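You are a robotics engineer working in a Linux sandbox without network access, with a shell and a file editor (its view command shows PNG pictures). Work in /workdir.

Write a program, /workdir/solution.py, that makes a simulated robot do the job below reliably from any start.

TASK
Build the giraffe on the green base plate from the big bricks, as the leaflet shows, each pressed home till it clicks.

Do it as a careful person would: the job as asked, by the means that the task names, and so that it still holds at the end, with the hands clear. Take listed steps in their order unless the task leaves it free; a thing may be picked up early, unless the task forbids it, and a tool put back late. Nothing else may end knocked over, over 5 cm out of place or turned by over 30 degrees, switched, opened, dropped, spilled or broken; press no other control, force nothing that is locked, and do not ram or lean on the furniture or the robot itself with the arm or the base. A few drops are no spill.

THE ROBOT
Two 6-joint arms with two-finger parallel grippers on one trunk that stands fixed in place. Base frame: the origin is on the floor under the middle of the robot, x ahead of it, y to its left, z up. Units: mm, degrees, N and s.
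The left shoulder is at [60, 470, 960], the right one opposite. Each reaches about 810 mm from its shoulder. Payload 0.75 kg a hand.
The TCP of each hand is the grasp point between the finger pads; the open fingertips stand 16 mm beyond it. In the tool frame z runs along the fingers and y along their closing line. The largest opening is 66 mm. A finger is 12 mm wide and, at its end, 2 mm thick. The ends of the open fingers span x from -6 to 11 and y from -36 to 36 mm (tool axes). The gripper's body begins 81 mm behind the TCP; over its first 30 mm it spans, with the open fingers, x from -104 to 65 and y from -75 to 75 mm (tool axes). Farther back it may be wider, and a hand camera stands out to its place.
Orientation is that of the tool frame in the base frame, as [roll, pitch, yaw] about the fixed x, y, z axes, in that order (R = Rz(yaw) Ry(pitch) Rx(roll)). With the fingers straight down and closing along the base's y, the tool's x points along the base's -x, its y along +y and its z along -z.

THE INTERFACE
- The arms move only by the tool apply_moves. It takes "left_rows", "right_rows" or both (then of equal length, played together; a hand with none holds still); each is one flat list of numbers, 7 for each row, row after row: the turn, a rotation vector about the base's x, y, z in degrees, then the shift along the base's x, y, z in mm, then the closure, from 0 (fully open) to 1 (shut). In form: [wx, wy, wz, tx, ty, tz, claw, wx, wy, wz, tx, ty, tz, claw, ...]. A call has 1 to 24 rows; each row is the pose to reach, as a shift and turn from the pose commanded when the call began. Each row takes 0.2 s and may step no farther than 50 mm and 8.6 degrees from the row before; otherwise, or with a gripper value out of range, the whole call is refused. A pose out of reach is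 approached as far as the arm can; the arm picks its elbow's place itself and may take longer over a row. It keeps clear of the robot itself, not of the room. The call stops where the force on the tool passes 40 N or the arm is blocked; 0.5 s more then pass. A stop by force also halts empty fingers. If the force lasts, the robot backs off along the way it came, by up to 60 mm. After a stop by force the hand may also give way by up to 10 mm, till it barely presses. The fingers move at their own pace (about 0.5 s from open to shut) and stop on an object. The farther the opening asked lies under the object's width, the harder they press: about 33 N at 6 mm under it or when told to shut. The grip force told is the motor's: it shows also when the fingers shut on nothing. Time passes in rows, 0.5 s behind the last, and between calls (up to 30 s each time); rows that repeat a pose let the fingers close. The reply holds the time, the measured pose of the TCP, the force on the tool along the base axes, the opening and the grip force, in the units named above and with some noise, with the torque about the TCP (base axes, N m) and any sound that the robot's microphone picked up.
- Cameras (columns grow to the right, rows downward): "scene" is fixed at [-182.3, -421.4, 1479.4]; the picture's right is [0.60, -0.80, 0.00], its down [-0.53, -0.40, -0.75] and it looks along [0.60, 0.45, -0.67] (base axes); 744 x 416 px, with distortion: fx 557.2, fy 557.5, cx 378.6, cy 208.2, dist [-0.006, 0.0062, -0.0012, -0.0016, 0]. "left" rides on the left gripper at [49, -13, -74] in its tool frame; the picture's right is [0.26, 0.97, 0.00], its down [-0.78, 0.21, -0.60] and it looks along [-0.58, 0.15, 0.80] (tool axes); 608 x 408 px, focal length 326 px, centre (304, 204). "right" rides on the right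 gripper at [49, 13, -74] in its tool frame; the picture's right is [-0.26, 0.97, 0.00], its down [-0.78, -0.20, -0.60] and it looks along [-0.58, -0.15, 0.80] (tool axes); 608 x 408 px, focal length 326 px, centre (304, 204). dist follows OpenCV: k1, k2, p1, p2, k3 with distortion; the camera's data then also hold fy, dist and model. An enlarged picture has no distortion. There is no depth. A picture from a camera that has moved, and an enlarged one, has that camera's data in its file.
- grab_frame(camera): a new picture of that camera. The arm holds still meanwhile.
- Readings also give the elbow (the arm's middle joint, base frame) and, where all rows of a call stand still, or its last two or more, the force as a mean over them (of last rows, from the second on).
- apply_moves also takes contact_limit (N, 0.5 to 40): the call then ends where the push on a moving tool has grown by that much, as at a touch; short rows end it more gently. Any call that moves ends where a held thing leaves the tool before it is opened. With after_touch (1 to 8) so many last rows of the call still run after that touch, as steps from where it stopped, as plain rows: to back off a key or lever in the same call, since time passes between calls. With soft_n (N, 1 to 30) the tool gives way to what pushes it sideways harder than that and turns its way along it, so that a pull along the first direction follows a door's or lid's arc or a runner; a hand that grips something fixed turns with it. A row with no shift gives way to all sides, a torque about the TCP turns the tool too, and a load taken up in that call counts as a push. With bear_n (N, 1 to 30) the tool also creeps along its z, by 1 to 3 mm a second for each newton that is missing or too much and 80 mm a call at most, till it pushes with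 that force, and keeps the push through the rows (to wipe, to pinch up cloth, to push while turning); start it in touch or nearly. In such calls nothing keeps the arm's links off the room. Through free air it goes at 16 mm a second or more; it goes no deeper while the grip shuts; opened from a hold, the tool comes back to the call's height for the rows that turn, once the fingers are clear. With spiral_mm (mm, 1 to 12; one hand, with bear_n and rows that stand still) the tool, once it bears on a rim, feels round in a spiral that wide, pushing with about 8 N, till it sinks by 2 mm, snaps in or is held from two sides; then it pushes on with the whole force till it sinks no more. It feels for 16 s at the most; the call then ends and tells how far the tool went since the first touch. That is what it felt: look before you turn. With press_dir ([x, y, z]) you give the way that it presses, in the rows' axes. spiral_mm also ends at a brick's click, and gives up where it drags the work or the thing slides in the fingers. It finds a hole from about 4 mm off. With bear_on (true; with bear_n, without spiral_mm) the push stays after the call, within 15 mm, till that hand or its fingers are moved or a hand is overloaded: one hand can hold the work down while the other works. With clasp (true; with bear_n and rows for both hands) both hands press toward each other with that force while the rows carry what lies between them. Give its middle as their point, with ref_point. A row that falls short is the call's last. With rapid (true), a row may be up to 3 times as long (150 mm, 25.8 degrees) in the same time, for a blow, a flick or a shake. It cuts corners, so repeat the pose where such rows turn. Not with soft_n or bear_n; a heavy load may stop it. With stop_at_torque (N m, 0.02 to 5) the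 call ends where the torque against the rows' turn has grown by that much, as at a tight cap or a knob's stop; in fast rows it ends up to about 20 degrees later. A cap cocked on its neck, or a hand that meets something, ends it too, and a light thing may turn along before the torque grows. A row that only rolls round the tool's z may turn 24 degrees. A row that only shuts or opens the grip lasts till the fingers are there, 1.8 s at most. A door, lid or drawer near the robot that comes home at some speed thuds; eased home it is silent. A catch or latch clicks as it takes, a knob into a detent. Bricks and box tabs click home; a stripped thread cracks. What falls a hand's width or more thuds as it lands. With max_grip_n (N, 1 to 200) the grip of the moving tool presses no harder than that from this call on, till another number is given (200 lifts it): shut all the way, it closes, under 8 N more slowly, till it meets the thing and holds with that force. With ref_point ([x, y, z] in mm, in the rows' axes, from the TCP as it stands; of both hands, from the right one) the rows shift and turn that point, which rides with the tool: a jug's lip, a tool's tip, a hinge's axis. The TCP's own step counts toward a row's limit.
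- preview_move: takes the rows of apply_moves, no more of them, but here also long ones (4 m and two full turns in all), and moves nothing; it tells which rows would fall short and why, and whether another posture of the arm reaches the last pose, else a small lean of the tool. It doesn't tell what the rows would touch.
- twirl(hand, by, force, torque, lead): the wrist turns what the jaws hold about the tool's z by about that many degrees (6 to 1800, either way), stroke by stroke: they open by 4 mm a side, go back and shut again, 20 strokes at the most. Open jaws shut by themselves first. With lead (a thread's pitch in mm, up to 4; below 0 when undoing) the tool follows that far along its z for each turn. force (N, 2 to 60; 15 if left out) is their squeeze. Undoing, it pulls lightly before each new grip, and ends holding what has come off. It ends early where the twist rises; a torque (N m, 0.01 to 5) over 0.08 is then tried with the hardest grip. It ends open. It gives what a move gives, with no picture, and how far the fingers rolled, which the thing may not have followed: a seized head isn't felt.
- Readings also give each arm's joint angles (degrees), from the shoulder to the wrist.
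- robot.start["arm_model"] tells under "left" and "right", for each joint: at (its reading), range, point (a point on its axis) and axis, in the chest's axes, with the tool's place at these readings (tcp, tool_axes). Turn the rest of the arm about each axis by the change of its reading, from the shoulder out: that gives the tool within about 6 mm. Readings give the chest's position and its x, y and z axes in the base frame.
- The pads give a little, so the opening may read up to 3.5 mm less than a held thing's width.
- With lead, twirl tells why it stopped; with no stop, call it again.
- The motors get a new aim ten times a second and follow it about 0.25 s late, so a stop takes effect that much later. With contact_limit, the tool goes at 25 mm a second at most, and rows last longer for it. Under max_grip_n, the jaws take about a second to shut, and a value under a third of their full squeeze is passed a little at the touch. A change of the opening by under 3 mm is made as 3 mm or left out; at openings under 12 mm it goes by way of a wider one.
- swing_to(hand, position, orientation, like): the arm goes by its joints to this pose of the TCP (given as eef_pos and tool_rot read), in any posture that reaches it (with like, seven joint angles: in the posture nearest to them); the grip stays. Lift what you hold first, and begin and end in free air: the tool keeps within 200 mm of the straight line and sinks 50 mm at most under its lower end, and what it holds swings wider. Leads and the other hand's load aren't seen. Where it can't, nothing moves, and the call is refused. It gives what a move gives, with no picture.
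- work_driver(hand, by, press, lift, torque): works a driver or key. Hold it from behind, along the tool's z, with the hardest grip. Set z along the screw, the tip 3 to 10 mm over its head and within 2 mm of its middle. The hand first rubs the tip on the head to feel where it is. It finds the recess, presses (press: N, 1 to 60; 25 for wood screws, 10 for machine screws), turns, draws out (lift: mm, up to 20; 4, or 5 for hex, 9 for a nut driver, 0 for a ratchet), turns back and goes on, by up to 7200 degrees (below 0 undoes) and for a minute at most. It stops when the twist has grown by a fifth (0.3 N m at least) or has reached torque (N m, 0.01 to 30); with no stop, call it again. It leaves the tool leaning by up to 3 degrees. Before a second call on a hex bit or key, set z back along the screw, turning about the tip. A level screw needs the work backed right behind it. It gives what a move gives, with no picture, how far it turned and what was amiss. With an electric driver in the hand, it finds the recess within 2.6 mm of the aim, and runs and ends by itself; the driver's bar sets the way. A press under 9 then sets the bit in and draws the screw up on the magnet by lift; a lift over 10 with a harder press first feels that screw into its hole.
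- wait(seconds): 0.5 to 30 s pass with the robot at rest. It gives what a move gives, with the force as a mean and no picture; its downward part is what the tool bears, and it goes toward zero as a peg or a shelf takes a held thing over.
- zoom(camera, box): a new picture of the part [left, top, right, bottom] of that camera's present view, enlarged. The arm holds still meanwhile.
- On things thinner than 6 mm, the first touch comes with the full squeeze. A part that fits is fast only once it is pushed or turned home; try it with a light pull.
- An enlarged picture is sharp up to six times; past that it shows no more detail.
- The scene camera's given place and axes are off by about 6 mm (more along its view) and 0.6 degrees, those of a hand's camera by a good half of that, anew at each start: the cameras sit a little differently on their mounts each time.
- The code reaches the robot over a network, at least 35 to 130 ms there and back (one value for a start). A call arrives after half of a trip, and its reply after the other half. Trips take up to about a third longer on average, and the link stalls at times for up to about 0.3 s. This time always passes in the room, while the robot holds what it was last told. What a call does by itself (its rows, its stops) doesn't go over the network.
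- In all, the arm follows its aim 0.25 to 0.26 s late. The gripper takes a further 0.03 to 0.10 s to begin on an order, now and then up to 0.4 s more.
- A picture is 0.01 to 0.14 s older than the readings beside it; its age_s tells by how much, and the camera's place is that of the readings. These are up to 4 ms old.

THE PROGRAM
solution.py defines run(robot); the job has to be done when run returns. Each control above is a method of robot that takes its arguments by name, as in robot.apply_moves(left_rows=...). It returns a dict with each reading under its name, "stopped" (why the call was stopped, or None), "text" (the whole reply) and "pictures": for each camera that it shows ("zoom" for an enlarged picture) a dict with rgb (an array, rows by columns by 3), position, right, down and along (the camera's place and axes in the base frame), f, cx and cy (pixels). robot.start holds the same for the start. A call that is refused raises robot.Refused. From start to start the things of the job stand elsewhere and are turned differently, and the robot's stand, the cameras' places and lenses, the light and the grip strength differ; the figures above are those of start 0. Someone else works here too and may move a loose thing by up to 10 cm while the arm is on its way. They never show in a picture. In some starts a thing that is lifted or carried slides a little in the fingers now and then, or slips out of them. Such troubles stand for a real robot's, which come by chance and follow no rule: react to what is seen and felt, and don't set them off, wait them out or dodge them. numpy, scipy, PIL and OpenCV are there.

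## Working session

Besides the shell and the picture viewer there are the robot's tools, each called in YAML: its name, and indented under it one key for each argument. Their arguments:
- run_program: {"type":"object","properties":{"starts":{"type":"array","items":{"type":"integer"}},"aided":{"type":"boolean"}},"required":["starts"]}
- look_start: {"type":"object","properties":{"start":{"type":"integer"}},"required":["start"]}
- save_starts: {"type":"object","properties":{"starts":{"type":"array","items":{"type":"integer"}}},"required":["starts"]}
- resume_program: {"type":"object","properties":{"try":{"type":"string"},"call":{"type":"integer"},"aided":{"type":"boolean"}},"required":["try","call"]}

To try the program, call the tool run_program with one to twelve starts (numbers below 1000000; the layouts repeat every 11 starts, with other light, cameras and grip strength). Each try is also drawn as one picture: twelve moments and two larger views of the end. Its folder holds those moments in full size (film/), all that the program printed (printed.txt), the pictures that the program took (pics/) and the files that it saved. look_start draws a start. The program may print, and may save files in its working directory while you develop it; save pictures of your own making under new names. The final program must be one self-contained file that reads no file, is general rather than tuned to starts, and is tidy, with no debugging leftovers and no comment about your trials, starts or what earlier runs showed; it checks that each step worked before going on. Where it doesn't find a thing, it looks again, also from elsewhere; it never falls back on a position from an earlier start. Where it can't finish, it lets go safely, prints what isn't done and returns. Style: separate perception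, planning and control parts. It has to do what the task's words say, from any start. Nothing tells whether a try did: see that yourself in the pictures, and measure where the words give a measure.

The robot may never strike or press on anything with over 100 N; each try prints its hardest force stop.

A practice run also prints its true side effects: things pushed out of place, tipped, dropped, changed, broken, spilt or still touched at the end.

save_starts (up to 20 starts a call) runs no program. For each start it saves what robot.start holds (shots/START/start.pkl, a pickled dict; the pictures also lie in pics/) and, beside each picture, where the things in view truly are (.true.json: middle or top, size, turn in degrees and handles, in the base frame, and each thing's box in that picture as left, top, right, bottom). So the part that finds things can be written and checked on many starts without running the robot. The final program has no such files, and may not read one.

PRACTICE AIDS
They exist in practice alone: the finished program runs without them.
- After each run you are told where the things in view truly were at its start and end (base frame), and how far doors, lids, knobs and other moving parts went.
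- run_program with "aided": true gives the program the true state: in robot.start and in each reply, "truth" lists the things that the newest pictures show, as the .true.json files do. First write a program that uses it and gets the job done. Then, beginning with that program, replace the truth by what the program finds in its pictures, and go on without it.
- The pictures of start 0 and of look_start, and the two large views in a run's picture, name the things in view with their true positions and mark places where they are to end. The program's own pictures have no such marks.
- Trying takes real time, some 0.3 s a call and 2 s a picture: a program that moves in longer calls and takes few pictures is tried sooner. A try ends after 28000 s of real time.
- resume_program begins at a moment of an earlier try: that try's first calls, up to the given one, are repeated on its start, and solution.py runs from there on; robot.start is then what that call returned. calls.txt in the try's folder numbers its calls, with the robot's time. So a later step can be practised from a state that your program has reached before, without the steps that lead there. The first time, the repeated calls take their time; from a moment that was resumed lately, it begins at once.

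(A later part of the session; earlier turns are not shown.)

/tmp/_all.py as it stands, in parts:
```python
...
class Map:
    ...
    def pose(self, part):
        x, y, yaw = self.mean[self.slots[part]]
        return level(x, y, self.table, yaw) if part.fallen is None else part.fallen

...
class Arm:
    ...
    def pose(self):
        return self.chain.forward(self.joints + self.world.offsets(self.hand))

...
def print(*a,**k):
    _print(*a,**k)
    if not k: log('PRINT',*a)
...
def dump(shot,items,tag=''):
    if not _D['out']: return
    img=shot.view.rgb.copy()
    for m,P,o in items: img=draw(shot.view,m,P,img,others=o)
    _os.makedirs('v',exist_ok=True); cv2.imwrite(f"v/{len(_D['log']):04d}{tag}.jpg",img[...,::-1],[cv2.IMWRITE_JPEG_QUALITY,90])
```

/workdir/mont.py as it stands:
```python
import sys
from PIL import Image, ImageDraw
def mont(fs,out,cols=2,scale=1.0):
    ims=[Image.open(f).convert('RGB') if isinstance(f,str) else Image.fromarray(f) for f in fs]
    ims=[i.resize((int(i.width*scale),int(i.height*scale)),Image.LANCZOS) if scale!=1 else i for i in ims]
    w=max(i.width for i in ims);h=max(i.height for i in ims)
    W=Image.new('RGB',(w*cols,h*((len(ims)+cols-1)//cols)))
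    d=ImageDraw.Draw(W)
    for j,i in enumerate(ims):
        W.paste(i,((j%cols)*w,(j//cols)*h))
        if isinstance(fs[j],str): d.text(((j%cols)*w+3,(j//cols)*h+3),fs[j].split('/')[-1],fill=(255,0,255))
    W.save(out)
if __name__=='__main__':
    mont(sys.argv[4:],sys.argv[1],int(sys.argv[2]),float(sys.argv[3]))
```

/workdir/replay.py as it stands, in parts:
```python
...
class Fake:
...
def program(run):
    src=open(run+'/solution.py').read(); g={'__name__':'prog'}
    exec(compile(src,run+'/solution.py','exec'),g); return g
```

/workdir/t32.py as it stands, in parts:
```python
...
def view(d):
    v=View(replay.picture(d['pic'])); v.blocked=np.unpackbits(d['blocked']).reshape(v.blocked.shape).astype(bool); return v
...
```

```bash
cd /workdir && echo ------39; awk '/INJECT/{c++} c>=1' runs/024_start39/out.txt | grep -v "route\|offset?\|tracked" | cut -c1-170 | head -40; echo ------40; awk '/INJECT/{c++} c>=1' runs/024_start40/out.txt | grep -v "route\|offset?" | cut -c1-170 | head -70
```

```text
------39
[113] PRINT INJECT drop brown 2x2 brick at [528.  47. 812.] of 20 200
[115] PRINT Step 2: held thing left the tool.
[118] SEARCH ['brown 2x2 brick'] left [527.67  46.42 843.23]
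[124] examine brown [482.  41.] [('x2 brick', 0.39, -inf), ('x2 plate', 0.36, -inf)]
[125] examine fallen brown 2x2 brick [482.  41. 730.] 16 1.08
[125] SEARCH ['brown 2x2 brick'] left [447.67  46.42 843.23]
[134] examine brown [480.  41.] [('x2 brick', 0.36, -inf), ('x2 plate', 0.36, -inf)]
[135] examine fallen brown 2x2 brick [483.  40. 729.] 16 1.08
[135] SEARCH ['brown 2x2 brick'] left [607.67  46.42 843.23]
[138] SEARCH ['brown 2x2 brick'] left [527.67 166.42 843.23]
[145] examine fallen brown 2x2 brick [488.  33. 729.] 16 1.08
[145] SEARCH ['brown 2x2 brick'] right [527.67 -73.58 843.23]
[151] examine brown [490.  50.] [('x2 brick', 0.24, -inf), ('x2 plate', 0.23, -inf)]
[152] examine fallen brown 2x2 brick [484.  48. 729.] 16 1.08
[152] SEARCH ['brown 2x2 brick'] left [527.67  46.42 843.23]
[152] SEARCH ['brown 2x2 brick'] left [527.67  46.42 843.23]
[159] examine brown [475.  33.] [('x2 brick', 0.12, -inf), ('x2 plate', 0.13, -inf)]
[160] examine fallen brown 2x2 brick [475.  28. 729.] 16 1.08
[160] SEARCH ['brown 2x2 brick'] left [329.81  23.5    0.  ]
[169] SEARCH ['brown 2x2 brick'] left [429.81  23.5    0.  ]
[178] examine brown [484.  36.] [('x2 brick', 0.23, -inf), ('x2 plate', 0.33, -inf)]
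[179] examine fallen brown 2x2 brick [483.  37. 729.] 16 1.08
[179] SEARCH ['brown 2x2 brick'] left [529.81  23.5    0.  ]
[188] examine brown [485.  45.] [('x2 brick', 0.26, -inf), ('x2 plate', 0.32, -inf)]
[189] examine fallen brown 2x2 brick [484.  44. 729.] 16 1.08
[189] SEARCH ['brown 2x2 brick'] left [619.81  23.5    0.  ]
[193] examine orange [735.  -6.] [('ed brick', 0.23, -inf)]
[193] SEARCH ['brown 2x2 brick'] right [330.19 -23.5    0.  ]
[199] SEARCH ['brown 2x2 brick'] right [430.19 -23.5    0.  ]
[209] examine brown [484.  49.] [('x2 brick', 0.14, -inf), ('x2 plate', 0.24, -inf)]
[210] examine fallen brown 2x2 brick [483.  49. 729.] 16 1.08
[210] SEARCH ['brown 2x2 brick'] right [530.19 -23.5    0.  ]
[217] examine brown [485.  43.] [('x2 brick', 0.39, -inf), ('x2 plate', 0.39, -inf)]
[218] examine fallen brown 2x2 brick [484.  43. 729.] 16 1.08
[218] SEARCH ['brown 2x2 brick'] right [620.19 -23.5    0.  ]
[223] examine brown [740. -20.] [('x2 plate', 0.16, -inf)]
[224] examine fallen brown 2x2 brick [487.  56. 729.] 16 1.08
[224] SEARCH ['brown 2x2 brick'] left [329.81 164.47   0.  ]
[234] SEARCH ['brown 2x2 brick'] left [429.81 164.47   0.  ]
[245] examine brown [484.  36.] [('x2 brick', 0.21, -inf), ('x2 plate', 0.34, -inf)]
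------40
[87] PRINT INJECT drop brown 2x2 brick at [464.  86. 785.] of 228 279
[89] PRINT Step 1: held thing left the tool.
[92] SEARCH ['brown 2x2 brick'] left [463.79  86.43 810.75]
[95]   tracked yellow 2x2 brick True 0.9 0.4 [480.9  223.45  70.46] err [-0.1   1.45] 0.5
[96]   tracked green base plate False 0.74 0.4 [459.13  70.95  60.47] err [0.13 0.95] 0.5
[97]   tracked yellow 2x2 brick True 0.88 0.6 [ 536.54 -113.64  -12.65] err [0.54 0.36] 0.4
[98] examine green [460.  71.] [('se plate', 0.73, 1.02)]
[99] examine brown [473.  91.] [('x2 brick', 0.7, 0.44), ('x2 plate', 0.6, -inf)]
[100] examine fallen brown 2x2 brick [467.  89. 737.] 16 1.08
[100] SEARCH ['brown 2x2 brick'] left [383.79  86.43 810.75]
[103]   tracked yellow 2x3 brick True 0.88 0.4 [308.52 129.79 152.24] err [ 0.52 -0.21] 0.2
[104]   tracked orange 2x2 brick True 0.91 0.9 [302.53 206.15 -12.05] err [-0.47  0.15] -0.0
[105]   tracked brown 2x2 plate True 0.89 0.4 [342.87 310.58  -6.53] err [-0.13  0.58] 0.5
[106]   tracked yellow 2x6 brick True 0.89 0.7 [548.2  251.15  87.71] err [0.2  1.15] -0.3
[107]   tracked orange 2x2 brick True 0.91 0.2 [350.88   6.03  18.27] err [-0.12  0.03] 0.3
[108]   tracked green base plate False 0.74 0.2 [459.17  70.65  60.49] err [0.17 0.65] 0.5
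[109]   tracked orange sloped brick True 0.85 0.4 [430.86 -61.8   60.62] err [0.86 0.2 ] 0.6
[110] examine green [462.  71.] [('se plate', 0.75, 1.03)]
[111] examine brown [489.  91.] [('x2 brick', 0.79, 0.52), ('x2 plate', 0.67, -0.84)]
[112] examine fallen brown 2x2 brick [473.  89. 737.] 16 1.08
[112] SEARCH ['brown 2x2 brick'] left [543.79  86.43 810.75]
[115]   tracked yellow 2x2 brick True 0.89 0.6 [540.93 -51.33  -1.13] err [-0.07  0.67] -0.1
[116]   tracked yellow 2x2 brick True 0.89 0.3 [480.74 223.21  70.52] err [-0.26  1.21] 0.5
[117]   tracked yellow 2x2 brick True 0.86 0.5 [ 536.8  -113.86  -12.64] err [0.8  0.14] 0.4
[118]   tracked yellow 2x6 brick True 0.9 0.7 [548.14 251.37  87.74] err [0.14 1.37] -0.3
[119] examine fallen brown 2x2 brick [473.  91. 737.] 16 1.08
[119] SEARCH ['brown 2x2 brick'] left [463.79 206.43 810.75]
[122]   tracked green base plate False 0.74 0.7 [459.24  70.74  60.5 ] err [0.24 0.74] 0.5
[123]   tracked yellow 2x2 brick True 0.88 0.6 [541.12 -51.42  -1.09] err [0.12 0.58] -0.1
[124]   tracked yellow 2x2 brick True 0.82 0.4 [480.68 223.1   70.55] err [-0.32  1.1 ] 0.5
[125]   tracked yellow 2x6 brick True 0.89 0.6 [547.93 251.06  87.77] err [-0.07  1.06] -0.2
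[126] examine brown [468.  80.] [('x2 brick', 0.81, 0.59), ('x2 plate', 0.74, -0.69)]
[127] examine fallen brown 2x2 brick [466.  81. 737.] 16 1.17
[127]   entered brown 2x2 brick 0.6 [460.34  86.37  48.87] err [0.34 0.37] -0.1 FALLEN tilt 0 z 11
[127] PICK brown 2x2 brick left [460.34  86.37] cost 1 lean 0 FALLEN
[129] examine brown [465.  93.] [('x2 brick', 0.74, 0.14), ('x2 plate', 0.58, -inf)]
[129] SEARCH ['brown 2x2 brick'] left [460.34  86.37 739.14]
[132]   tracked green base plate False 0.73 0.6 [459.15  70.41  60.53] err [0.15 0.41] 0.5
[133]   tracked yellow 2x2 brick True 0.88 0.6 [ 536.8  -114.04  -12.63] err [ 0.8  -0.04] 0.4
[134]   tracked yellow 2x2 brick True 0.89 0.3 [480.58 223.03  70.56] err [-0.42  1.03] 0.6
[135] examine green [460.  70.] [('se plate', 0.72, 1.01)]
[136] examine brown [474.  90.] [('x2 brick', 0.67, 0.39), ('x2 plate', 0.58, -inf)]
[137] examine fallen brown 2x2 brick [467.  89. 737.] 16 1.08
[137] SEARCH ['brown 2x2 brick'] left [380.34  86.37 739.14]
[140]   tracked green base plate False 0.73 0.3 [459.18  70.42  60.53] err [0.18 0.42] 0.5
[141]   tracked yellow 2x3 brick True 0.9 0.5 [308.32 129.55 152.25] err [ 0.32 -0.45] 0.2
[142]   tracked orange 2x2 brick True 0.91 0.3 [302.19 205.96 -11.98] err [-0.81 -0.04] 0.0
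[143]   tracked brown 2x2 plate True 0.9 0.3 [342.61 310.28  -6.46] err [-0.39  0.28] 0.5
[144]   tracked orange 2x2 brick True 0.92 0.2 [350.89   5.9   18.3 ] err [-0.11 -0.1 ] 0.3
[145]   tracked orange sloped brick True 0.87 0.4 [431.02 -62.04  60.67] err [ 1.02 -0.04] 0.7
[146] examine brown [487.  91.] [('x2 brick', 0.79, 0.55), ('x2 plate', 0.67, -0.72)]
[147] examine fallen brown 2x2 brick [473.  89. 737.] 16 1.08
[147] SEARCH ['brown 2x2 brick'] left [540.34  86.37 739.14]
[150]   tracked yellow 2x2 brick True 0.89 0.5 [541.15 -51.47  -1.09] err [0.15 0.53] -0.1
[151]   tracked yellow 2x6 brick True 0.89 0.6 [547.98 251.23  87.79] err [-0.02  1.23] -0.2
[152]   tracked yellow 2x2 brick True 0.88 0.5 [ 536.94 -114.02  -12.63] err [ 0.94 -0.02] 0.4
[153]   tracked yellow 2x2 brick True 0.89 0.3 [480.61 223.17  70.57] err [-0.39  1.17] 0.6
[154] examine brown [469.  89.] [('x2 brick', 0.69, 0.42), ('x2 plate', 0.63, -1.04)]
[155] examine fallen brown 2x2 brick [469.  89. 737.] 16 1.14
[155]   entered brown 2x2 brick 0.3 [460.33  86.91  48.98] err [0.33 0.91] -0.0 FALLEN tilt 0 z 11
[155] PICK brown 2x2 brick left [460.33  86.91] cost 1 lean 0 FALLEN
[157]   tracked green base plate True 0.74 0.8 [459.53  70.27  60.5 ] err [0.53 0.27] 0.5
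[157] SEARCH ['brown 2x2 brick'] left [460.33  86.91 739.38]
[160]   tracked orange sloped brick True 0.86 0.5 [431.27 -62.43  60.68] err [ 1.27 -0.43] 0.7
[161]   tracked yellow 2x2 brick True 0.88 0.9 [ 537.16 -114.6   -12.67] err [ 1.16 -0.6 ] 0.3
[162]   tracked yellow 2x2 brick True 0.89 0.4 [480.99 222.55  70.54] err [-0.01  0.55] 0.5
[163]   tracked green base plate False 0.73 0.4 [459.58  70.1   60.49] err [0.58 0.1 ] 0.5
[164] examine green [461.  70.] [('se plate', 0.72, 1.02)]
[165] examine brown [474.  90.] [('x2 brick', 0.66, 0.44), ('x2 plate', 0.57, -inf)]
[166] examine fallen brown 2x2 brick [468.  88. 737.] 16 1.08
```

```bash
cd /workdir && grep -n "PRINT" runs/024_start38/out.txt | cut -c1-120; awk '/BUILT yellow 2x3/{c++} c>=1' runs/024_start38/out.txt | grep -v "route\|   at \|examine\|tracked" | cut -c1-150 | head -90
```

```text
243:[192] PRINT INJECT drop yellow 2x2 brick at [ 536. -198.  794.] of 49 267
244:[194] PRINT Step 3: held thing left the tool.
361:[293] PRINT INJECT drop yellow 2x2 brick at [428. -18. 835.] of 180 326
362:[295] PRINT Step 5: held thing left the tool.
824:[638] PRINT Step 5: something lies on the part's place.
1208:[971] PRINT Step 11: the base plate is not where it was.
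1297:[1050] PRINT Step 11: a pose is out of reach.
1300:[1054] PRINT Step 11: the base plate is not where it was.
1314:[1065] PRINT The giraffe is built.
[939] BUILT yellow 2x3 brick 1
[939] PICK brown 2x2 plate left [440.76 172.47] cost 0 lean 0 
[942]   offset? 4 [0.72 0.74 0.75] 0.0
[945]   grasp miss [ 0.72 -1.   -0.38 -0.17 -0.07 -0.12]
[946]   gap 30.7 32.7
[948]   in hand 0.89 [ 4.4   0.84 17.13] moved [-0.35  0.84 -0.17  0.49 -0.3  -0.08]
[948] SET DOWN brown 2x2 plate [341.13  15.88   0.  ] 0 lean 1
[950]   in hand 0.88 [ 4.4   0.86 17.14] moved [-0.    0.02  0.01  0.01  0.    0.1 ]
[952]   down miss [ 1.84 -1.73  1.65 -0.43 -0.23  0.24]
[955] PICK brown 2x2 plate right [343.03  14.  ] cost 0 lean 0 
[958]   offset? 4 [0.62 0.67 0.68] 0.0
[960]   offset? 4 [0.65 0.72 0.73] 0.0
[966]   grasp miss [ 0.36 -0.26 -0.99  0.09 -0.1  -0.01]
[967]   gap 30.7 32.9
[969]   in hand 0.81 [ 3.01  0.05 18.64] moved [-1.55  0.05  0.88  0.11 -0.91  0.03]
[969] SEAT brown 2x2 plate right 90.0
[971]   in hand 0.69 [ 2.83 -0.02 18.97] moved [-0.18 -0.07  0.33 -0.04 -0.17  0.05]
[971]   offset? 11 [0.24 0.25 0.37] 0.0
[971]   base fit 0.6319906860215074
[971] PRINT Step 11: the base plate is not where it was.
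[974] SEARCH ['green base plate'] right [449.29 -41.94 727.92]
[976] SEARCH ['green base plate'] right [369.29 -41.94 727.92]
[981] SEARCH ['green base plate'] right [529.29 -41.94 727.92]
[984] SEARCH ['green base plate'] right [449.29  78.06 727.92]
[988] SEARCH ['green base plate'] right [ 449.29 -161.94  727.92]
[992] SEARCH ['green base plate'] right [449.29 -41.94 727.92]
[994] SEARCH ['green base plate'] right [449.29 -41.94 727.92]
[996] SEARCH ['green base plate'] right [330.1  23.5   0. ]
[1002] SEARCH ['green base plate'] right [430.1  23.5   0. ]
[1004] SEARCH ['green base plate'] right [530.1  23.5   0. ]
[1008] SEARCH ['green base plate'] right [620.1  23.5   0. ]
[1015] SEARCH ['green base plate'] right [330.1  -23.51   0.  ]
[1019] SEARCH ['green base plate'] right [430.1  -23.51   0.  ]
[1021] SEARCH ['green base plate'] right [530.1  -23.51   0.  ]
[1024] SEARCH ['green base plate'] right [620.1  -23.51   0.  ]
[1027] SEARCH ['green base plate'] right [330.1  164.46   0.  ]
[1029] SEARCH ['green base plate'] right [430.1  164.46   0.  ]
[1032]   offset? 26 [0.7  0.76 0.77] 0.0
[1032]   entered green base plate 0.4 [448.92 -41.63 -50.29] err [ 3.92 -0.63] -0.3 
[1037] SEAT brown 2x2 plate right 270.0
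[1039]   in hand 0.76 [ 3.55  0.1  20.69] moved [ 0.73  0.12  1.72 -0.1   0.14 -0.17]
[1039]   offset? 15 [0.41 0.41 0.44] 0.0
[1039]   base 0.70 s 0.9 [449.61 -41.93 -50.29]
[1039]   off [ 1.05  2.24 17.69  0.25 -0.64 -0.06]
[1043]    landed [ 0.41 -0.4  -0.63 -0.7   0.01 -0.06] [-6.6, -7.3, 3.5]
[1044]   in hand 0.67 [ 3.43  0.   20.86] moved [-0.13 -0.09  0.17  0.05 -0.3  -0.02]
[1044]   offset? 14 [0.35 0.38 0.43] 0.0
[1044]   base 0.71 s 0.4 [449.49 -41.99 -50.27]
[1044]   off [-0.02  0.28  3.6   0.29 -0.43 -0.04]
[1045]    push 6 [470.06 -65.97 870.44] [-0.4, -0.6, 9.6] 10
[1046]   in hand 0.67 [ 3.63  0.12 20.5 ] moved [ 0.2   0.11 -0.36 -0.29  0.14  0.01]
[1046]   offset? 16 [0.43 0.44 0.47] 0.0
[1046]   base 0.72 s 0.5 [449.81 -41.74 -50.17]
[1046]   off [-0.06 -0.29  1.88  0.38 -0.35 -0.06]
[1046]   CAUGHT after 1
[1047]    !! None ['heard: click']
[1047]    push 5 [470.21 -66.2  868.11] [-4.0, -4.4, 11.6] 11
[1048]    push 10 [470.27 -66.25 868.11] [-3.4, -4.4, 15.3] 11
[1050] PRINT Step 11: a pose is out of reach.
[1054]   offset? 27 [0.23 0.26 0.29] 0.0
[1054]   base fit 0.6955134120617987
[1054] PRINT Step 11: the base plate is not where it was.
[1056] SEARCH ['green base plate'] right [449.81 -41.74 727.78]
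[1060]   offset? 30 [0.53 0.54 0.54] 0.0
[1060]   entered green base plate 0.3 [450.26 -41.47 -50.37] err [5.26 0.53] -0.4 
[1065]   offset? 19 [0.39 0.45 0.48] 0.0
[1065]   base 0.68 s 0.2 [450.31 -41.76 -50.23]
[1065]   inspect 0.77 [ 0.03  0.15 -0.3 ] -0.18
[1065] BUILT brown 2x2 plate 1
[1065] PRINT The giraffe is built.
[1066] real time 1628 cpu 239
```

```bash
cd /workdir && ls runs/024_start39/v | sed -n 30,60p | tr '\n' ' '; python mont.py /tmp/m.png 3 0.6 runs/024_start39/v/0124.jpg runs/024_start39/v/0134.jpg runs/024_start39/v/0151.jpg runs/024_start39/v/0159.jpg runs/024_start39/v/0188.jpg runs/024_start39/v/0217.jpg
```

```text
0065.jpg 0066.jpg 0067.jpg 0068.jpg 0071.jpg 0072.jpg 0077.jpg 0084.jpg 0097.jpg 0105.jpg 0107.jpg 0121.jpg 0122.jpg 0123.jpg 0124.jpg 0128.jpg 0129.jpg 0130.jpg 0131.jpg 0132.jpg 0133.jpg 0134.jpg 0138.jpg 0141.jpg 0142.jpg 0143.jpg 0144.jpg 0149.jpg 0150.jpg 0151.jpg 0156.jpg 
```

View /tmp/m.png

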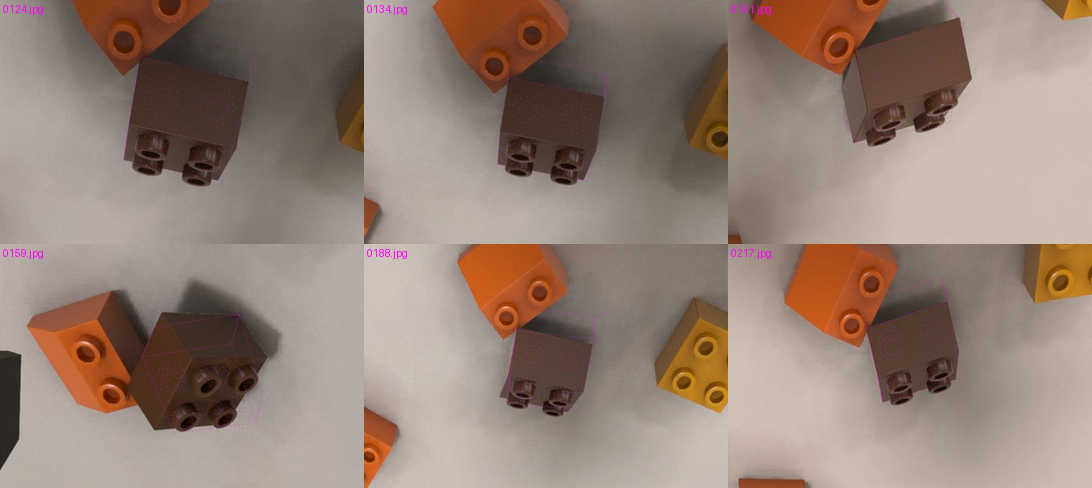

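```bash
cd /workdir && sed -n 1208,1262p runs/024_start38/out.txt | grep -v route | cut -c1-150; python mont.py /tmp/m.png 2 1 runs/024_start38/v/0971.jpg runs/024_start38/v/1054.jpg runs/024_start38/v/1039.jpg runs/024_start38/v/1065.jpg
```

```text
[971] PRINT Step 11: the base plate is not where it was.
[974] SEARCH ['green base plate'] right [449.29 -41.94 727.92]
[976] SEARCH ['green base plate'] right [369.29 -41.94 727.92]
[979] examine yellow [536. -84.] [('x2 brick', 0.15, -inf)]
[980] examine orange [560. -91.] [('x2 brick', 0.11, -inf), ('ed brick', 0.18, -inf)]
[981] examine orange [512. -79.] [('ed brick', 0.14, -inf)]
[981] SEARCH ['green base plate'] right [529.29 -41.94 727.92]
[984] examine yellow [470. -57.] [('x2 brick', 0.11, -inf), ('x6 brick', 0.08, -inf), ('x3 brick', 0.23, -inf)]
[984] SEARCH ['green base plate'] right [449.29  78.06 727.92]
[987] examine yellow [587. -81.] [('x6 brick', 0.12, -inf), ('x3 brick', 0.17, -inf)]
[988] examine orange [446. -12.] [('x2 brick', 0.13, -inf), ('ed brick', 0.24, -inf)]
[988] SEARCH ['green base plate'] right [ 449.29 -161.94  727.92]
[991] examine yellow [454. -32.] [('x6 brick', 0.13, -inf)]
[992] examine orange [441.   2.] [('x2 brick', 0.24, -inf), ('ed brick', 0.33, -inf)]
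[992] SEARCH ['green base plate'] right [449.29 -41.94 727.92]
[994] SEARCH ['green base plate'] right [449.29 -41.94 727.92]
[996] SEARCH ['green base plate'] right [330.1  23.5   0. ]
[999] examine yellow [583. -71.] [('x6 brick', 0.09, -inf), ('x3 brick', 0.21, -inf)]
[1000] examine yellow [462. -44.] [('x6 brick', 0.17, -inf)]
[1001] examine orange [463. -13.] [('x2 brick', 0.12, -inf), ('ed brick', 0.25, -inf)]
[1002] examine orange [543. -67.] [('ed brick', 0.17, -inf)]
[1002] SEARCH ['green base plate'] right [430.1  23.5   0. ]
[1004] SEARCH ['green base plate'] right [530.1  23.5   0. ]
[1007] examine orange [445.  -3.] [('x2 brick', 0.14, -inf), ('ed brick', 0.13, -inf)]
[1008] examine brown [ 708. -128.] [('x2 plate', 0.1, -inf)]
[1008] SEARCH ['green base plate'] right [620.1  23.5   0. ]
[1011] examine yellow [476. -65.] [('x2 brick', 0.13, -inf), ('x3 brick', 0.09, -inf)]
[1012] examine yellow [ 538. -102.] [('x2 brick', 0.13, -inf)]
[1013] examine orange [449. -29.] [('x2 brick', 0.19, -inf), ('ed brick', 0.26, -inf)]
[1014] examine orange [ 551. -111.] [('x2 brick', 0.0, -inf), ('ed brick', 0.13, -inf)]
[1015] examine orange [518. -90.] [('ed brick', 0.13, -inf)]
[1015] SEARCH ['green base plate'] right [330.1  -23.51   0.  ]
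[1018] examine orange [553. -92.] [('x2 brick', 0.12, -inf), ('ed brick', 0.17, -inf)]
[1019] examine orange [516. -81.] [('ed brick', 0.18, -inf)]
[1019] SEARCH ['green base plate'] right [430.1  -23.51   0.  ]
[1021] SEARCH ['green base plate'] right [530.1  -23.51   0.  ]
[1024] examine orange [447. -21.] [('x2 brick', 0.13, -inf), ('ed brick', 0.32, -inf)]
[1024] SEARCH ['green base plate'] right [620.1  -23.51   0.  ]
[1027] examine brown [ 697. -121.] [('x2 plate', 0.04, -inf)]
[1027] SEARCH ['green base plate'] right [330.1  164.46   0.  ]
```

View /tmp/m.png

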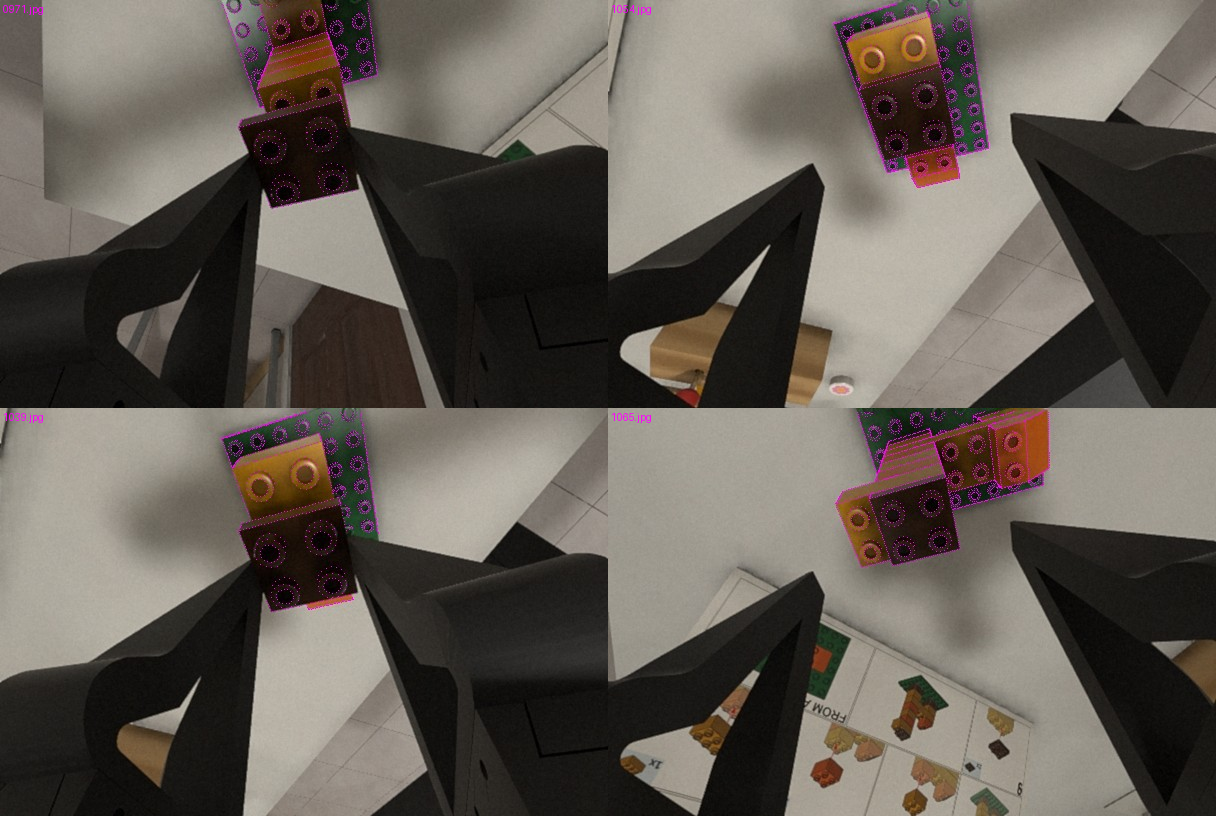

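```bash
cd /workdir && cat src/d_find.py src/b_shape.py
```

```text
# ---------------------------------------------------------------- perception: colours, outlines and fingers

TIP_DEPTH = 16.0
PAD_MIDDLE = 3.5

Blob = collections.namedtuple("Blob", "colour mask rim centre area veil")
Outline = collections.namedtuple("Outline", "pose overlap in_sight")


def colour_masks(view):
    """Pixels of each brick colour and of the bare table, judged against the white of the table."""
    image = cv2.GaussianBlur(view.rgb.astype(np.float32), (0, 0), 1.0) + 4
    value = image.max(2)
    pale = (image.min(2) > 0.75 * value) & (value >= np.percentile(value, 60)) & ~view.blocked
    white = np.median(image[pale], 0) if pale.sum() > 200 else np.full(3, 180.0)
    red, green, blue = np.moveaxis(image / white, 2, 0)
    depth = 1 - blue / red
    hue = (green - blue) / np.maximum(red - blue, 1e-3)
    warm = (depth > 0.2) & (hue > 0.12) & (hue < 0.85) & (red > 0.1)
    brown = warm & (hue < 0.55) & (depth < 0.6) & (red < 0.62)
    masks = {"green": (green > 1.3 * red) & (green > 1.15 * blue) & (green > 0.1), "brown": brown,
             "orange": warm & (hue < 0.5) & (depth > 0.45) & ~brown,
             "yellow": warm & (hue >= 0.5) & (depth > 0.5) & ~brown,
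             "bare": (np.abs(depth) < 0.12) & (np.abs(1 - green / red) < 0.1) & (red > 0.4)}
    kernel = np.ones((3, 3), np.uint8)
    return {name: cv2.morphologyEx(cv2.morphologyEx((mask & ~view.blocked).astype(np.uint8), cv2.MORPH_CLOSE, kernel),
                                   cv2.MORPH_OPEN, kernel).astype(bool) for name, mask in masks.items()}


def grown(mask, pixels):
    return cv2.dilate(mask.astype(np.uint8), np.ones((2 * round(pixels) + 1,) * 2, np.uint8)).astype(bool)


def find_blobs(masks, colour, veil, smallest=120):
    """Patches of a colour outside a veil, largest first; a rim holds the points of the outline where nothing hides it."""
    blobs, mask, hidden = [], (masks[colour] & ~veil).astype(np.uint8), veil.copy()
    hidden[[0, -1], :] = hidden[:, [0, -1]] = True
    hidden = grown(hidden | (colour == "green") * (masks["yellow"] | masks["orange"] | masks["brown"]), 3)
    for contour in cv2.findContours(mask, cv2.RETR_EXTERNAL, cv2.CHAIN_APPROX_NONE)[0]:
        area, points = cv2.contourArea(contour), contour[:, 0]
        free = ~hidden[points[:, 1], points[:, 0]]
        if area >= smallest and free.sum() >= 20:
            filled = cv2.drawContours(np.zeros_like(mask), [contour], 0, 1, -1).astype(bool)
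            rim = points[free][::max(1, free.sum() // 70)].astype(float)
            blobs.append(Blob(colour, filled, rim, np.argwhere(filled).mean(0)[::-1], area, veil))
    return sorted(blobs, key=lambda blob: -blob.area)


def silhouette(view, points):
    return cv2.convexHull(view.project(points).astype(np.float32))[:, 0].astype(float)


def fill(view, polygon):
    corners = np.round(np.clip(polygon, -5000, 5000) * 8).astype(np.int32)
    return cv2.fillConvexPoly(np.zeros(view.blocked.shape, np.uint8), corners, 1, shift=3).astype(bool)


def outside(polygon, pixels):
    """How far each pixel lies outside a convex polygon (below zero inside)."""
    sides = np.roll(polygon, -1, 0) - polygon
    normals = sides[:, ::-1] * [1, -1] / (np.linalg.norm(sides, axis=1, keepdims=True) + 1e-9)
    return (pixels @ normals.T - (polygon * normals).sum(1)).max(1)


def ground_point(view, camera, pixel, height):
    """Where the ray through a pixel meets a level plane, or None."""
    ray = camera[:3, :3] @ view.rays(pixel)
    return camera[:3, 3] + ray * (height - camera[2, 3]) / ray[2] if ray[2] < -0.2 else None


def outline_at(view, camera, shape, blob, pose):
    """How well a part's silhouette covers a blob, and what share of it is in sight."""
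    polygon = silhouette(view, carry(inverse(camera) @ pose, shape.hull))
    drawn = fill(view, polygon) & ~blob.veil
    return Outline(pose, float((drawn & blob.mask).sum() / (drawn | blob.mask).sum()),
                   drawn.sum() / max(1.0, cv2.contourArea(polygon.astype(np.float32))))


def fit_outline(view, camera, shape, blob, guess, doubts):
    """Shift and turn a guessed pose, in the ways that are in doubt, till the part's silhouette matches a blob."""
    back, scale = inverse(camera), view.f / norm(guess[:3, 3] - camera[:3, 3])
    free = np.eye(6)[np.nonzero(doubts)]
    state, prior = np.zeros(len(free)), np.diag(1 / np.square(free @ doubts))

    def misses(x):
        return (outside(silhouette(view, carry(back @ nudge(guess, x @ free), shape.hull)), blob.rim) + 0.5) / scale

    for width in np.geomspace(shape.radius / 2, 1.0, 8):
        now = misses(state)
        jacobian = np.array([misses(state + 0.3 * step) - now for step in np.eye(len(free))]).T / 0.3
        trust = 1 / (1 + (now / width) ** 2)
        state = state - np.linalg.solve(jacobian.T @ (jacobian * trust[:, None]) + prior,
                                        jacobian.T @ (trust * now) + prior @ state)
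    return outline_at(view, camera, shape, blob, nudge(guess, state @ free))


def lying(shape, R, place, height):
    """The pose of a part that is turned so, with its middle over a place and its lowest point at a height."""
    return frame(R, [*(place - R @ shape.middle)[:2], height - (shape.hull @ R[2]).min()])


def guess_outlines(view, camera, shape, blob, table, attitudes, doubts):
    """The outlines that a part may have in a blob if it lies on the table in one of some attitudes, best first."""
    middle = ground_point(view, camera, blob.centre, table + shape.height / 2)
    if middle is None:
        return []
    guesses = [lying(shape, rotation([0, 0, yaw]) @ R, middle, table) for R in attitudes
               for yaw in np.arange(0, shape.period if abs(R[2, 2]) > 0.99 else 360, 30.0)]
    return sorted((fit_outline(view, camera, shape, blob, guess, doubts) for guess in guesses), key=lambda o: -o.overlap)


def finger_edges(gap, length):
    """For each finger, the edges that outline its end in the tool's frame: tip, near side and far side."""
    for side in (-1, 1):
        near, far, back = (np.array([x, side * (gap / 2 + y), TIP_DEPTH]) for x, y in ((-0.9, 0), (9, 0), (9, 1.8)))
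        yield [(near, far), (near, near + length * np.array([-0.35, side * 0.094, -1])),
               (back, back + length * np.array([0.2, side * 0.445, -1]))]


def finger_mask(view, mount, gap):
    """The part of a hand camera's picture that the fingers may cover."""
    mask = np.zeros_like(view.blocked)
    for _, near, far in finger_edges(gap, 30.0):
        ends = view.project(carry(inverse(mount), [*near, *far])).reshape(2, 2, 2)
        mask |= fill(view, cv2.convexHull(np.vstack([ends[:, 0], ends[:, 0] + 8 * (ends[:, 1] - ends[:, 0])])
                                          .astype(np.float32))[:, 0])
    return grown(mask, view.f / 80)


def find_mount(views, mount, gap):
    """The camera's true place on the hand, from where the open fingers stand in several pictures."""
    bright = np.max([view.rgb.max(2) for view in views], 0).astype(np.float32)
    bright = np.clip(bright, 0, np.percentile(bright, 60))
    points, inward = [], []
    for edges in finger_edges(gap, 28.0):
        middle = np.mean([edges[1][1], edges[2][1], *edges[0]], 0)
        for (start, end), count in zip(edges, (8, 12, 12)):
            points += [(start + t * (end - start), start + (t + 0.01) * (end - start), middle)
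                       for t in np.linspace(0.15, 0.85, count)]
    here, ahead, middle = np.moveaxis(carry(inverse(mount), points), 1, 0)
    along = views[0].project(ahead) - views[0].project(here)
    inward = along[:, ::-1] * [-1, 1] / np.linalg.norm(along, axis=1, keepdims=True)
    inward *= np.sign(((views[0].project(middle) - views[0].project(here)) * inward).sum(1, keepdims=True))
    best = np.zeros(3)
    for step, blur in ((2.0, 3.0), (0.5, 1.2), (0.12, 1.0)):
        image = cv2.GaussianBlur(bright, (0, 0), blur)
        shifts = best + step * np.array(list(itertools.product(range(-6, 7), repeat=3)))
        pixels = views[0].project(here[None] - (shifts @ mount[:3, :3])[:, None])
        best = shifts[np.argmax((sample(image, pixels - blur * inward) - sample(image, pixels + blur * inward)).mean(1))]
    return frame(mount[:3, :3], mount[:3, 3] + best)
# ---------------------------------------------------------------- the parts

PITCH = 16.0
BRICK_HEIGHT = 19.2
PLATE_HEIGHT = 6.4
STUD_HEIGHT = 4.4
STUD_RADIUS = 4.6
STUD_BORE = 2.87
TUBE_RADII = (4.75, 6.45)
WALL = 2.95
SIDE_PLAY = 0.45
SLOPE_TOE = 6.6


class Shape:
    """A building part: origin in the middle of its foot, x along its length."""

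    def __init__(self, name, colour, length, width, height, sloped=False):
        self.name, self.colour, self.height, self.sloped = name, colour, height, sloped
        a, b = (length * PITCH - SIDE_PLAY) / 2, (width * PITCH - SIDE_PLAY) / 2
        self.half = np.array([a, b])
        self.size = np.array([2 * a, 2 * b, height + STUD_HEIGHT])
        self.middle = np.array([0, 0, self.size[2] / 2])
        self.radius = math.hypot(a, b)
        self.period = 360.0 if sloped else 90.0 if length == width else 180.0
        xs, ys = ((np.arange(count) - (count - 1) / 2) * PITCH for count in (length, width))
        self.studs = np.array(list(itertools.product(xs[int(sloped):], ys)))
        profile = [(-a, 0), (a, 0), (a, height)]
        profile += [(0, height), (-a, SLOPE_TOE)] if sloped else [(-a, height)]
        self.corners = np.array([(x, y, z) for x, z in profile for y in (-b, b)], float)
        planes, edges = [[0, 1, 0, b], [0, -1, 0, b]], []
        for (x0, z0), (x1, z1) in zip(profile, profile[1:] + profile[:1]):
            normal = np.array([z1 - z0, 0, x0 - x1]) / math.hypot(x1 - x0, z1 - z0)
            planes.append([*normal, normal @ [x0, 0, z0]])
            edges += [((x0, -b, z0), (x0, b, z0))] + [((x0, y, z0), (x1, y, z1)) for y in (-b, b)]
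        self.planes = np.array(planes)
        top = self.size[2]
        rings = [[(*stud, top, STUD_RADIUS), (*stud, top, STUD_BORE), (*stud, height, STUD_RADIUS)] for stud in self.studs]
        if width == 2:
            rings += [[(x - PITCH / 2, 0, 0, radius) for radius in TUBE_RADII] for x in xs[1:]]
            hollow = [(x * (a - WALL), y * (b - WALL), 0) for x, y in ((1, 1), (-1, 1), (-1, -1), (1, -1))]
            edges += zip(hollow, hollow[1:] + hollow[:1])
        self._sample(rings, edges)
        rim = np.array([towards(angle)[:2] for angle in range(0, 360, 45)]) * STUD_RADIUS
        tops = (self.studs[:, None] + rim[None]).reshape(-1, 2)
        self.hull = np.vstack([self.corners, np.c_[tops, np.full(len(tops), top)]])
        self.foot = np.array([(x, y, 0) for x in np.linspace(-a, a, length + 1) for y in np.linspace(-b, b, width + 1)])

    def _sample(self, rings, edges):
        """Points along all rims and edges; each stud, tube and piece of edge is one group."""
        points, tangents, groups = [], [], []
        for number, circles in enumerate(rings):
            for (*centre, radius), angle in itertools.product(circles, (np.arange(16) + 0.5) * 22.5):
                points.append(radius * towards(angle) + centre)
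                tangents.append(towards(angle + 90))
                groups.append(number)
        number = len(rings)
        for start, end in edges:
            start, end = np.array(start, float), np.array(end, float)
            pieces = max(1, round(norm(end - start) / PITCH))
            count = max(4, round(norm(end - start) / pieces))
            for i in range(pieces * count):
                points.append(start + (i + 0.5) / (pieces * count) * (end - start))
                tangents.append((end - start) / norm(end - start))
                groups.append(number + i // count)
            number += pieces
        self.points, self.tangents, self.groups = np.array(points), np.array(tangents), np.array(groups)
        self.on_ring = self.groups < len(rings)

    def attitudes(self):
        """The different ways for it to lie on a face, as turns from upright."""
        downs = [normal for normal in self.planes[:, :3]
                 if self.sloped or normal[:2].min() >= 0 and (self.period > 90 or normal[1] == 0)]
        return [turning(down, (0, 0, -1)) for down in downs]

    def face_toward(self, direction):
        """The normal of the face that lies that way from its middle, and how near the next face comes to that (0 to 1)."""
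        normals, offsets = self.planes[:, :3], self.planes[:, 3]
        nearness = normals @ direction / (offsets - normals[:, 2] * self.height / 2)
        second, first = np.argsort(nearness)[-2:]
        return normals[first], nearness[second] / nearness[first]

    def distance(self, points):
        """How far points of its own frame lie from the box round it (below zero inside)."""
        beyond = np.abs(points - self.middle) - self.size / 2
        return np.linalg.norm(beyond.clip(0), axis=-1) + beyond.max(-1).clip(None, 0)

    def hides(self, points, eye, margin=-0.04, studs=True):
        """Which points (own frame) lie behind this part as seen from the eye."""
        rays = eye - points
        room = self.planes[:, 3] + margin - points @ self.planes[:, :3].T
        rate = rays @ self.planes[:, :3].T
        reach = room / np.where(np.abs(rate) < 1e-9, 1e-9, rate)
        hidden = np.where(rate < 0, reach, 0).max(1).clip(0) < np.where(rate >= 0, reach, 1).min(1).clip(None, 1)
        if studs:
            rise = np.where(np.abs(rays[:, 2]) < 1e-9, 1e-9, rays[:, 2])
            ends = (np.array([[self.height], [self.height + STUD_HEIGHT + margin]]) - points[:, 2]) / rise
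            low, high = ends.min(0).clip(0), ends.max(0)
            open_ = np.nonzero((high > low) & ~hidden)[0]
            if len(open_):
                offset, ray = self.studs[None] - points[open_, None, :2], rays[open_, None, :2]
                along = ((offset * ray).sum(2) / ((ray * ray).sum(2) + 1e-12)).clip(low[open_, None], high[open_, None])
                miss = ((offset - along[..., None] * ray) ** 2).sum(2)
                hidden[open_] = (miss < (STUD_RADIUS + margin) ** 2).any(1)
        return hidden


def clearance(points, solids):
    """How near some points come to solids, given as (shape, pose) pairs."""
    return min((float(shape.distance(carry(inverse(T), points)).min()) for shape, T in solids), default=100.0)


BASE = Shape("green base plate", "green", 8, 6, PLATE_HEIGHT)
BROWN = Shape("brown 2x2 brick", "brown", 2, 2, BRICK_HEIGHT)
YELLOW = Shape("yellow 2x2 brick", "yellow", 2, 2, BRICK_HEIGHT)
ORANGE = Shape("orange 2x2 brick", "orange", 2, 2, BRICK_HEIGHT)
BODY = Shape("yellow 2x6 brick", "yellow", 6, 2, BRICK_HEIGHT)
HEAD = Shape("yellow 2x3 brick", "yellow", 3, 2, BRICK_HEIGHT)
RUMP = Shape("orange sloped brick", "orange", 2, 2, BRICK_HEIGHT, sloped=True)
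CAP = Shape("brown 2x2 plate", "brown", 2, 2, PLATE_HEIGHT)
SHAPES = (BASE, BROWN, YELLOW, ORANGE, BODY, HEAD, RUMP, CAP)
COLOURS = ("green", "yellow", "orange", "brown")

Step = collections.namedtuple("Step", "shape slot spots")


def step_at(shape, x, layer, spots=(0,)):
    """A part's place on the base plate, and the spots of its top over what carries it."""
    return Step(shape, level(x, 0, PLATE_HEIGHT + layer * BRICK_HEIGHT), [(spot, 0, shape.height) for spot in spots])


LEAFLET = (step_at(BROWN, -32, 0), step_at(BROWN, 32, 0), step_at(YELLOW, -32, 1), step_at(YELLOW, 32, 1),
           step_at(BODY, 0, 2, (-32, 32)), step_at(RUMP, -32, 3, (6,)), step_at(ORANGE, 32, 3), step_at(YELLOW, 32, 4),
           step_at(ORANGE, 32, 5), step_at(HEAD, 40, 6, (-8,)), step_at(CAP, 32, 7))
```

```bash
cd /workdir && echo base; grep -h "  base 0\." runs/02[234]_*/out.txt | awk '{print $3}' | sort | uniq -c | head -12 | tr '\n' ';'; echo; grep -h "base fit" runs/02[0-4]_*/out.txt | cut -c1-40 | tr '\n' ';'; echo; echo inspect; grep -h "  inspect 0\." runs/02[234]_*/out.txt | awk '{print $3}' | sort | uniq -c | head -8 | tr '\n' ';'; echo; echo tracked; grep -h "tracked" runs/02[234]_*/out.txt | sed -E 's/.*tracked (.*) (True|False) ([-0-9.]+) .*/\3 \2 \1/' | awk '$1>0.4 && $1<0.74' | sort | uniq -c | awk '{printf "%s:%s,%s,%s_%s; ",$1,$2,$3,$4,$6}'; echo; echo offset; grep -h "offset?" runs/02[234]_*/out.txt | sed -E 's/.*offset\? ([0-9]+) \[(.*)\] (.*)/\1 \2 s\3/' | awk 'NF==5 && $4<0.42' | sort -k4 -n | awk '{printf "%s|",$0}' | cut -c1-2500
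```

```text
base
      1 0.63;      3 0.65;      5 0.66;      6 0.67;     16 0.68;     29 0.69;     34 0.70;     36 0.71;     42 0.72;     50 0.73;     66 0.74;     44 0.75;
[746]   base fit 0.18451873523630757;[106]   base fit 0.6549868617263426;[971]   base fit 0.6319906860215074;[1054]   base fit 0.6955134120617987;
inspect
      1 0.58;      1 0.59;      1 0.61;      2 0.63;      2 0.64;      2 0.66;      3 0.67;      3 0.68;
tracked
3:0.42,False,yellow_brick; 1:0.44,False,green_plate; 1:0.44,False,yellow_brick; 1:0.45,False,green_plate; 1:0.46,False,orange_brick; 1:0.47,False,orange_brick; 1:0.48,False,orange_brick; 1:0.51,False,green_plate; 1:0.55,False,orange_brick; 1:0.56,False,orange_brick; 1:0.58,False,green_plate; 1:0.59,False,green_plate; 1:0.62,False,orange_brick; 2:0.64,False,green_plate; 1:0.64,False,yellow_brick; 1:0.65,False,green_plate; 1:0.65,True,brown_brick; 3:0.66,False,green_plate; 2:0.67,False,green_plate; 1:0.67,False,yellow_brick; 4:0.68,False,green_plate; 1:0.68,False,yellow_brick; 2:0.69,False,brown_brick; 3:0.69,False,green_plate; 1:0.69,True,yellow_brick; 1:0.7,False,brown_brick; 2:0.7,False,brown_plate; 3:0.7,False,green_plate; 1:0.7,True,brown_plate; 2:0.71,False,green_plate; 2:0.71,True,brown_brick; 1:0.71,True,brown_plate; 1:0.71,True,yellow_brick; 36:0.72,False,green_plate; 3:0.72,True,brown_brick; 1:0.72,True,brown_plate; 1:0.72,True,green_plate; 1:0.72,True,orange_brick; 1:0.72,True,yellow_brick; 25:0.73,False,green_plate; 1:0.73,True,brown_plate; 3:0.73,True,green_plate; 2:0.73,True,orange_brick; 
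offset
44 -0.21 -0.12 -0.11 s0.0|31 -0.26 -0.1  -0.08 s0.0|44 -0.18 -0.11 -0.08 s0.0|41 -0.13 -0.1  -0.06 s0.0|46 -0.17 -0.07 -0.06 s0.0|37 -0.16 -0.07 -0.05 s0.0|41 -0.09 -0.08 -0.05 s0.0|47 -0.06 -0.05 -0.05 s0.0|38 -0.14 -0.09 -0.04 s0.0|45 -0.16 -0.05 -0.04 s0.0|45 -0.16 -0.09 -0.04 s0.0|45 -0.19 -0.07 -0.04 s0.0|46 -0.21 -0.05 -0.04 s0.0|47 -0.09 -0.04 -0.04 s0.0|39 -0.12 -0.06 -0.03 s0.0|39 -0.15 -0.08 -0.03 s0.0|44 -0.12 -0.03 -0.03 s0.0|45 -0.07 -0.07 -0.03 s0.0|46 -0.07 -0.03 -0.03 s0.0|47 -0.06 -0.05 -0.03 s0.0|37 -0.13 -0.07 -0.02 s0.0|37 -0.2  -0.07 -0.02 s0.0|38 -0.13 -0.06 -0.02 s0.0|38 -0.16 -0.02 -0.02 s0.0|39 -0.11 -0.06 -0.02 s0.0|39 -0.18 -0.15 -0.02 s0.0|42 -0.09 -0.02 -0.02 s0.0|44 -0.13 -0.05 -0.02 s0.0|44 -0.18 -0.06 -0.02 s0.0|45 -0.04 -0.03 -0.02 s0.0|46 -0.05 -0.03 -0.02 s0.0|47 -0.03 -0.03 -0.02 s0.0|47 -0.05 -0.04 -0.02 s0.0|47 -0.06 -0.06 -0.02 s0.0|47 -0.07 -0.04 -0.02 s0.0|38 -0.15 -0.11 -0.01 s0.0|38 -0.16 -0.06 -0.01 s0.0|39 -0.12 -0.07 -0.01 s0.0|39 -0.12 -0.11 -0.01 s0.0|44 -0.12 -0.06 -0.01 s0.0|44 -0.15 -0.11 -0.01 s0.0|46 -0.04 -0.03 -0.01 s0.0|46 -0.11 -0.1  -0.01 s0.0|46 -0.16 -0.07 -0.01 s0.0|47 -0.03 -0.02 -0.01 s0.0|47 -0.04 -0.02 -0.01 s0.0|47 -0.05 -0.03 -0.01 s0.0|47 -0.09 -0.02 -0.01 s0.0|39 -0.1  -0.04  0.   s0.0|39 -0.12 -0.05 -0.   s0.0|40 -0.1  -0.07 -0.   s0.0|42 -0.1 -0.   0.  s0.0|42 -0.13 -0.02  0.   s0.0|46 -0.14 -0.1   0.   s0.0|47 -0.02  0.    0.   s0.0|47 -0.02 -0.01 -0.   s0.0|47 -0.03 -0.02 -0.   s0.0|47 -0.05 -0.02 -0.   s0.0|47 -0.05 -0.04  0.   s0.0|47 -0.06 -0.04  0.   s0.0|47 -0.06 -0.04 -0.   s0.0|47 -0.07 -0.01 -0.   s0.0|47 -0.08 -0.02 -0.   s0.0|47 -0.09 -0.03  0.   s0.0|47 -0.1  -0.02 -0.   s0.0|47 -0.1  -0.05  0.   s0.0|38 -0.14 -0.04  0.01 s0.0|39 -0.13 -0.07  0.01 s0.0|39 -0.14 -0.05  0.01 s0.0|42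 -0.17 -0.02  0.01 s0.0|45 -0.15 -0.12  0.01 s0.0|46 -0.04 -0.01  0.01 s0.0|46 -0.09 -0.06  0.01 s0.0|46 -0.13 -0.05  0.01 s0.0|47 -0.03 -0.03  0.01 s0.0|47 -0.03 -0.03  0.01 s0.0|47 -0.03 -0.03  0.01 s0.0|47 -0.04 -0.02  0.01 s0.0|47 -0.04 -0.03  0.01 s0.0|47 -0.05 -0.04  0.01 s0.0|47 -0.06 -0.03  0.01 s0.0|47 -0.07 -0.07  0.01 s0.0|47 -0.09 -0.06  0.01 s0.0|38 -0.14 -0.07  0.02 s0.0|40 -0.1  -0.07  0.02 s0.0|42 -0.17 -0.03  0.02 s0.0|47 -0.01 -0.01  0.02 s0.0|47 -0.02  0.01  0.02 s0.0|47 -0.05  0.01  0.02 s0.0|47 -0.05  0.02  0.02 s0.0|47 -0.06 -0.02  0.02 s0.0|27 -0.18 -0.    0.03 s0.0|33 -0.19 -0.02  0.03 s0.0|38 -0.14 -0.07  0.03 s0.0|38 -0.16 -0.08  0.03 s0.0|39 -0.12 -0.05  0.03 s0.0|39 -0.1
```

```bash
cd /workdir && cat > grab.py <<'E'
# replays a try and pickles (site, shot, eye-less) at the sweeps whose call number is in a range
import sys,replay,numpy as np,os,pickle,copy
run=os.path.abspath(sys.argv[1]); lo,hi=int(sys.argv[2]),int(sys.argv[3])
g=replay.program(run); S=g['Scout']; orig=S.look; out=[]
def look(self,eye,points=None):
    shot=orig(self,eye,points); n=len(g['_D']['log'])
    if lo<=n<=hi and points is None:
        w,s=self.world,self.site
        out.append(dict(n=n,rgb=shot.view.rgb,f=shot.view.f,c=shot.view.centre,blocked=shot.view.blocked,hand=shot.hand,joints=shot.joints,
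          mean=w.mean[:25].copy(),spread=w.spread[:25,:25].copy(),mounts=dict(w.mounts),built=len(s.built),foot=s.footprints,
          base=w.pose(s.base),hasbase=s.base in s.parts,parts=[(p.shape.name,w.pose(p),p.fallen) for p in s.loose],
          load=s.load and (s.load.hand,s.load.shape.name,s.load.hold),start=g['_D']['start'],truth=g['_D']['truth']))
    return shot
S.look=look
os.chdir('/tmp')
try: g['run'](replay.Fake(run,hi+1))
except replay.Done: pass
except BaseException as e: print(repr(e))
pickle.dump(out,open(sys.argv[4],'wb')); print(len(out),[o['n'] for o in out])
E
(timeout 570 python grab.py runs/024_start38 972 1033 /tmp/g38.pkl | tail -1) & (timeout 280 python grab.py runs/024_start40 90 200 /tmp/g40.pkl | tail -1; timeout 140 python grab.py runs/024_start39 116 230 /tmp/g39.pkl | tail -1;  timeout 140 python grab.py runs/024_start36 284 364 /tmp/g36.pkl | tail -1); wait
```

```text
15 [94, 102, 114, 121, 129, 131, 139, 149, 157, 159, 168, 178, 185, 194, 197]
15 [120, 127, 137, 140, 148, 155, 162, 171, 181, 191, 196, 201, 212, 220, 227]
13 [288, 296, 298, 306, 309, 317, 320, 329, 333, 340, 349, 352, 362]
17 [976, 978, 983, 986, 990, 994, 996, 998, 1004, 1006, 1010, 1017, 1021, 1023, 1026, 1029, 1031]
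```

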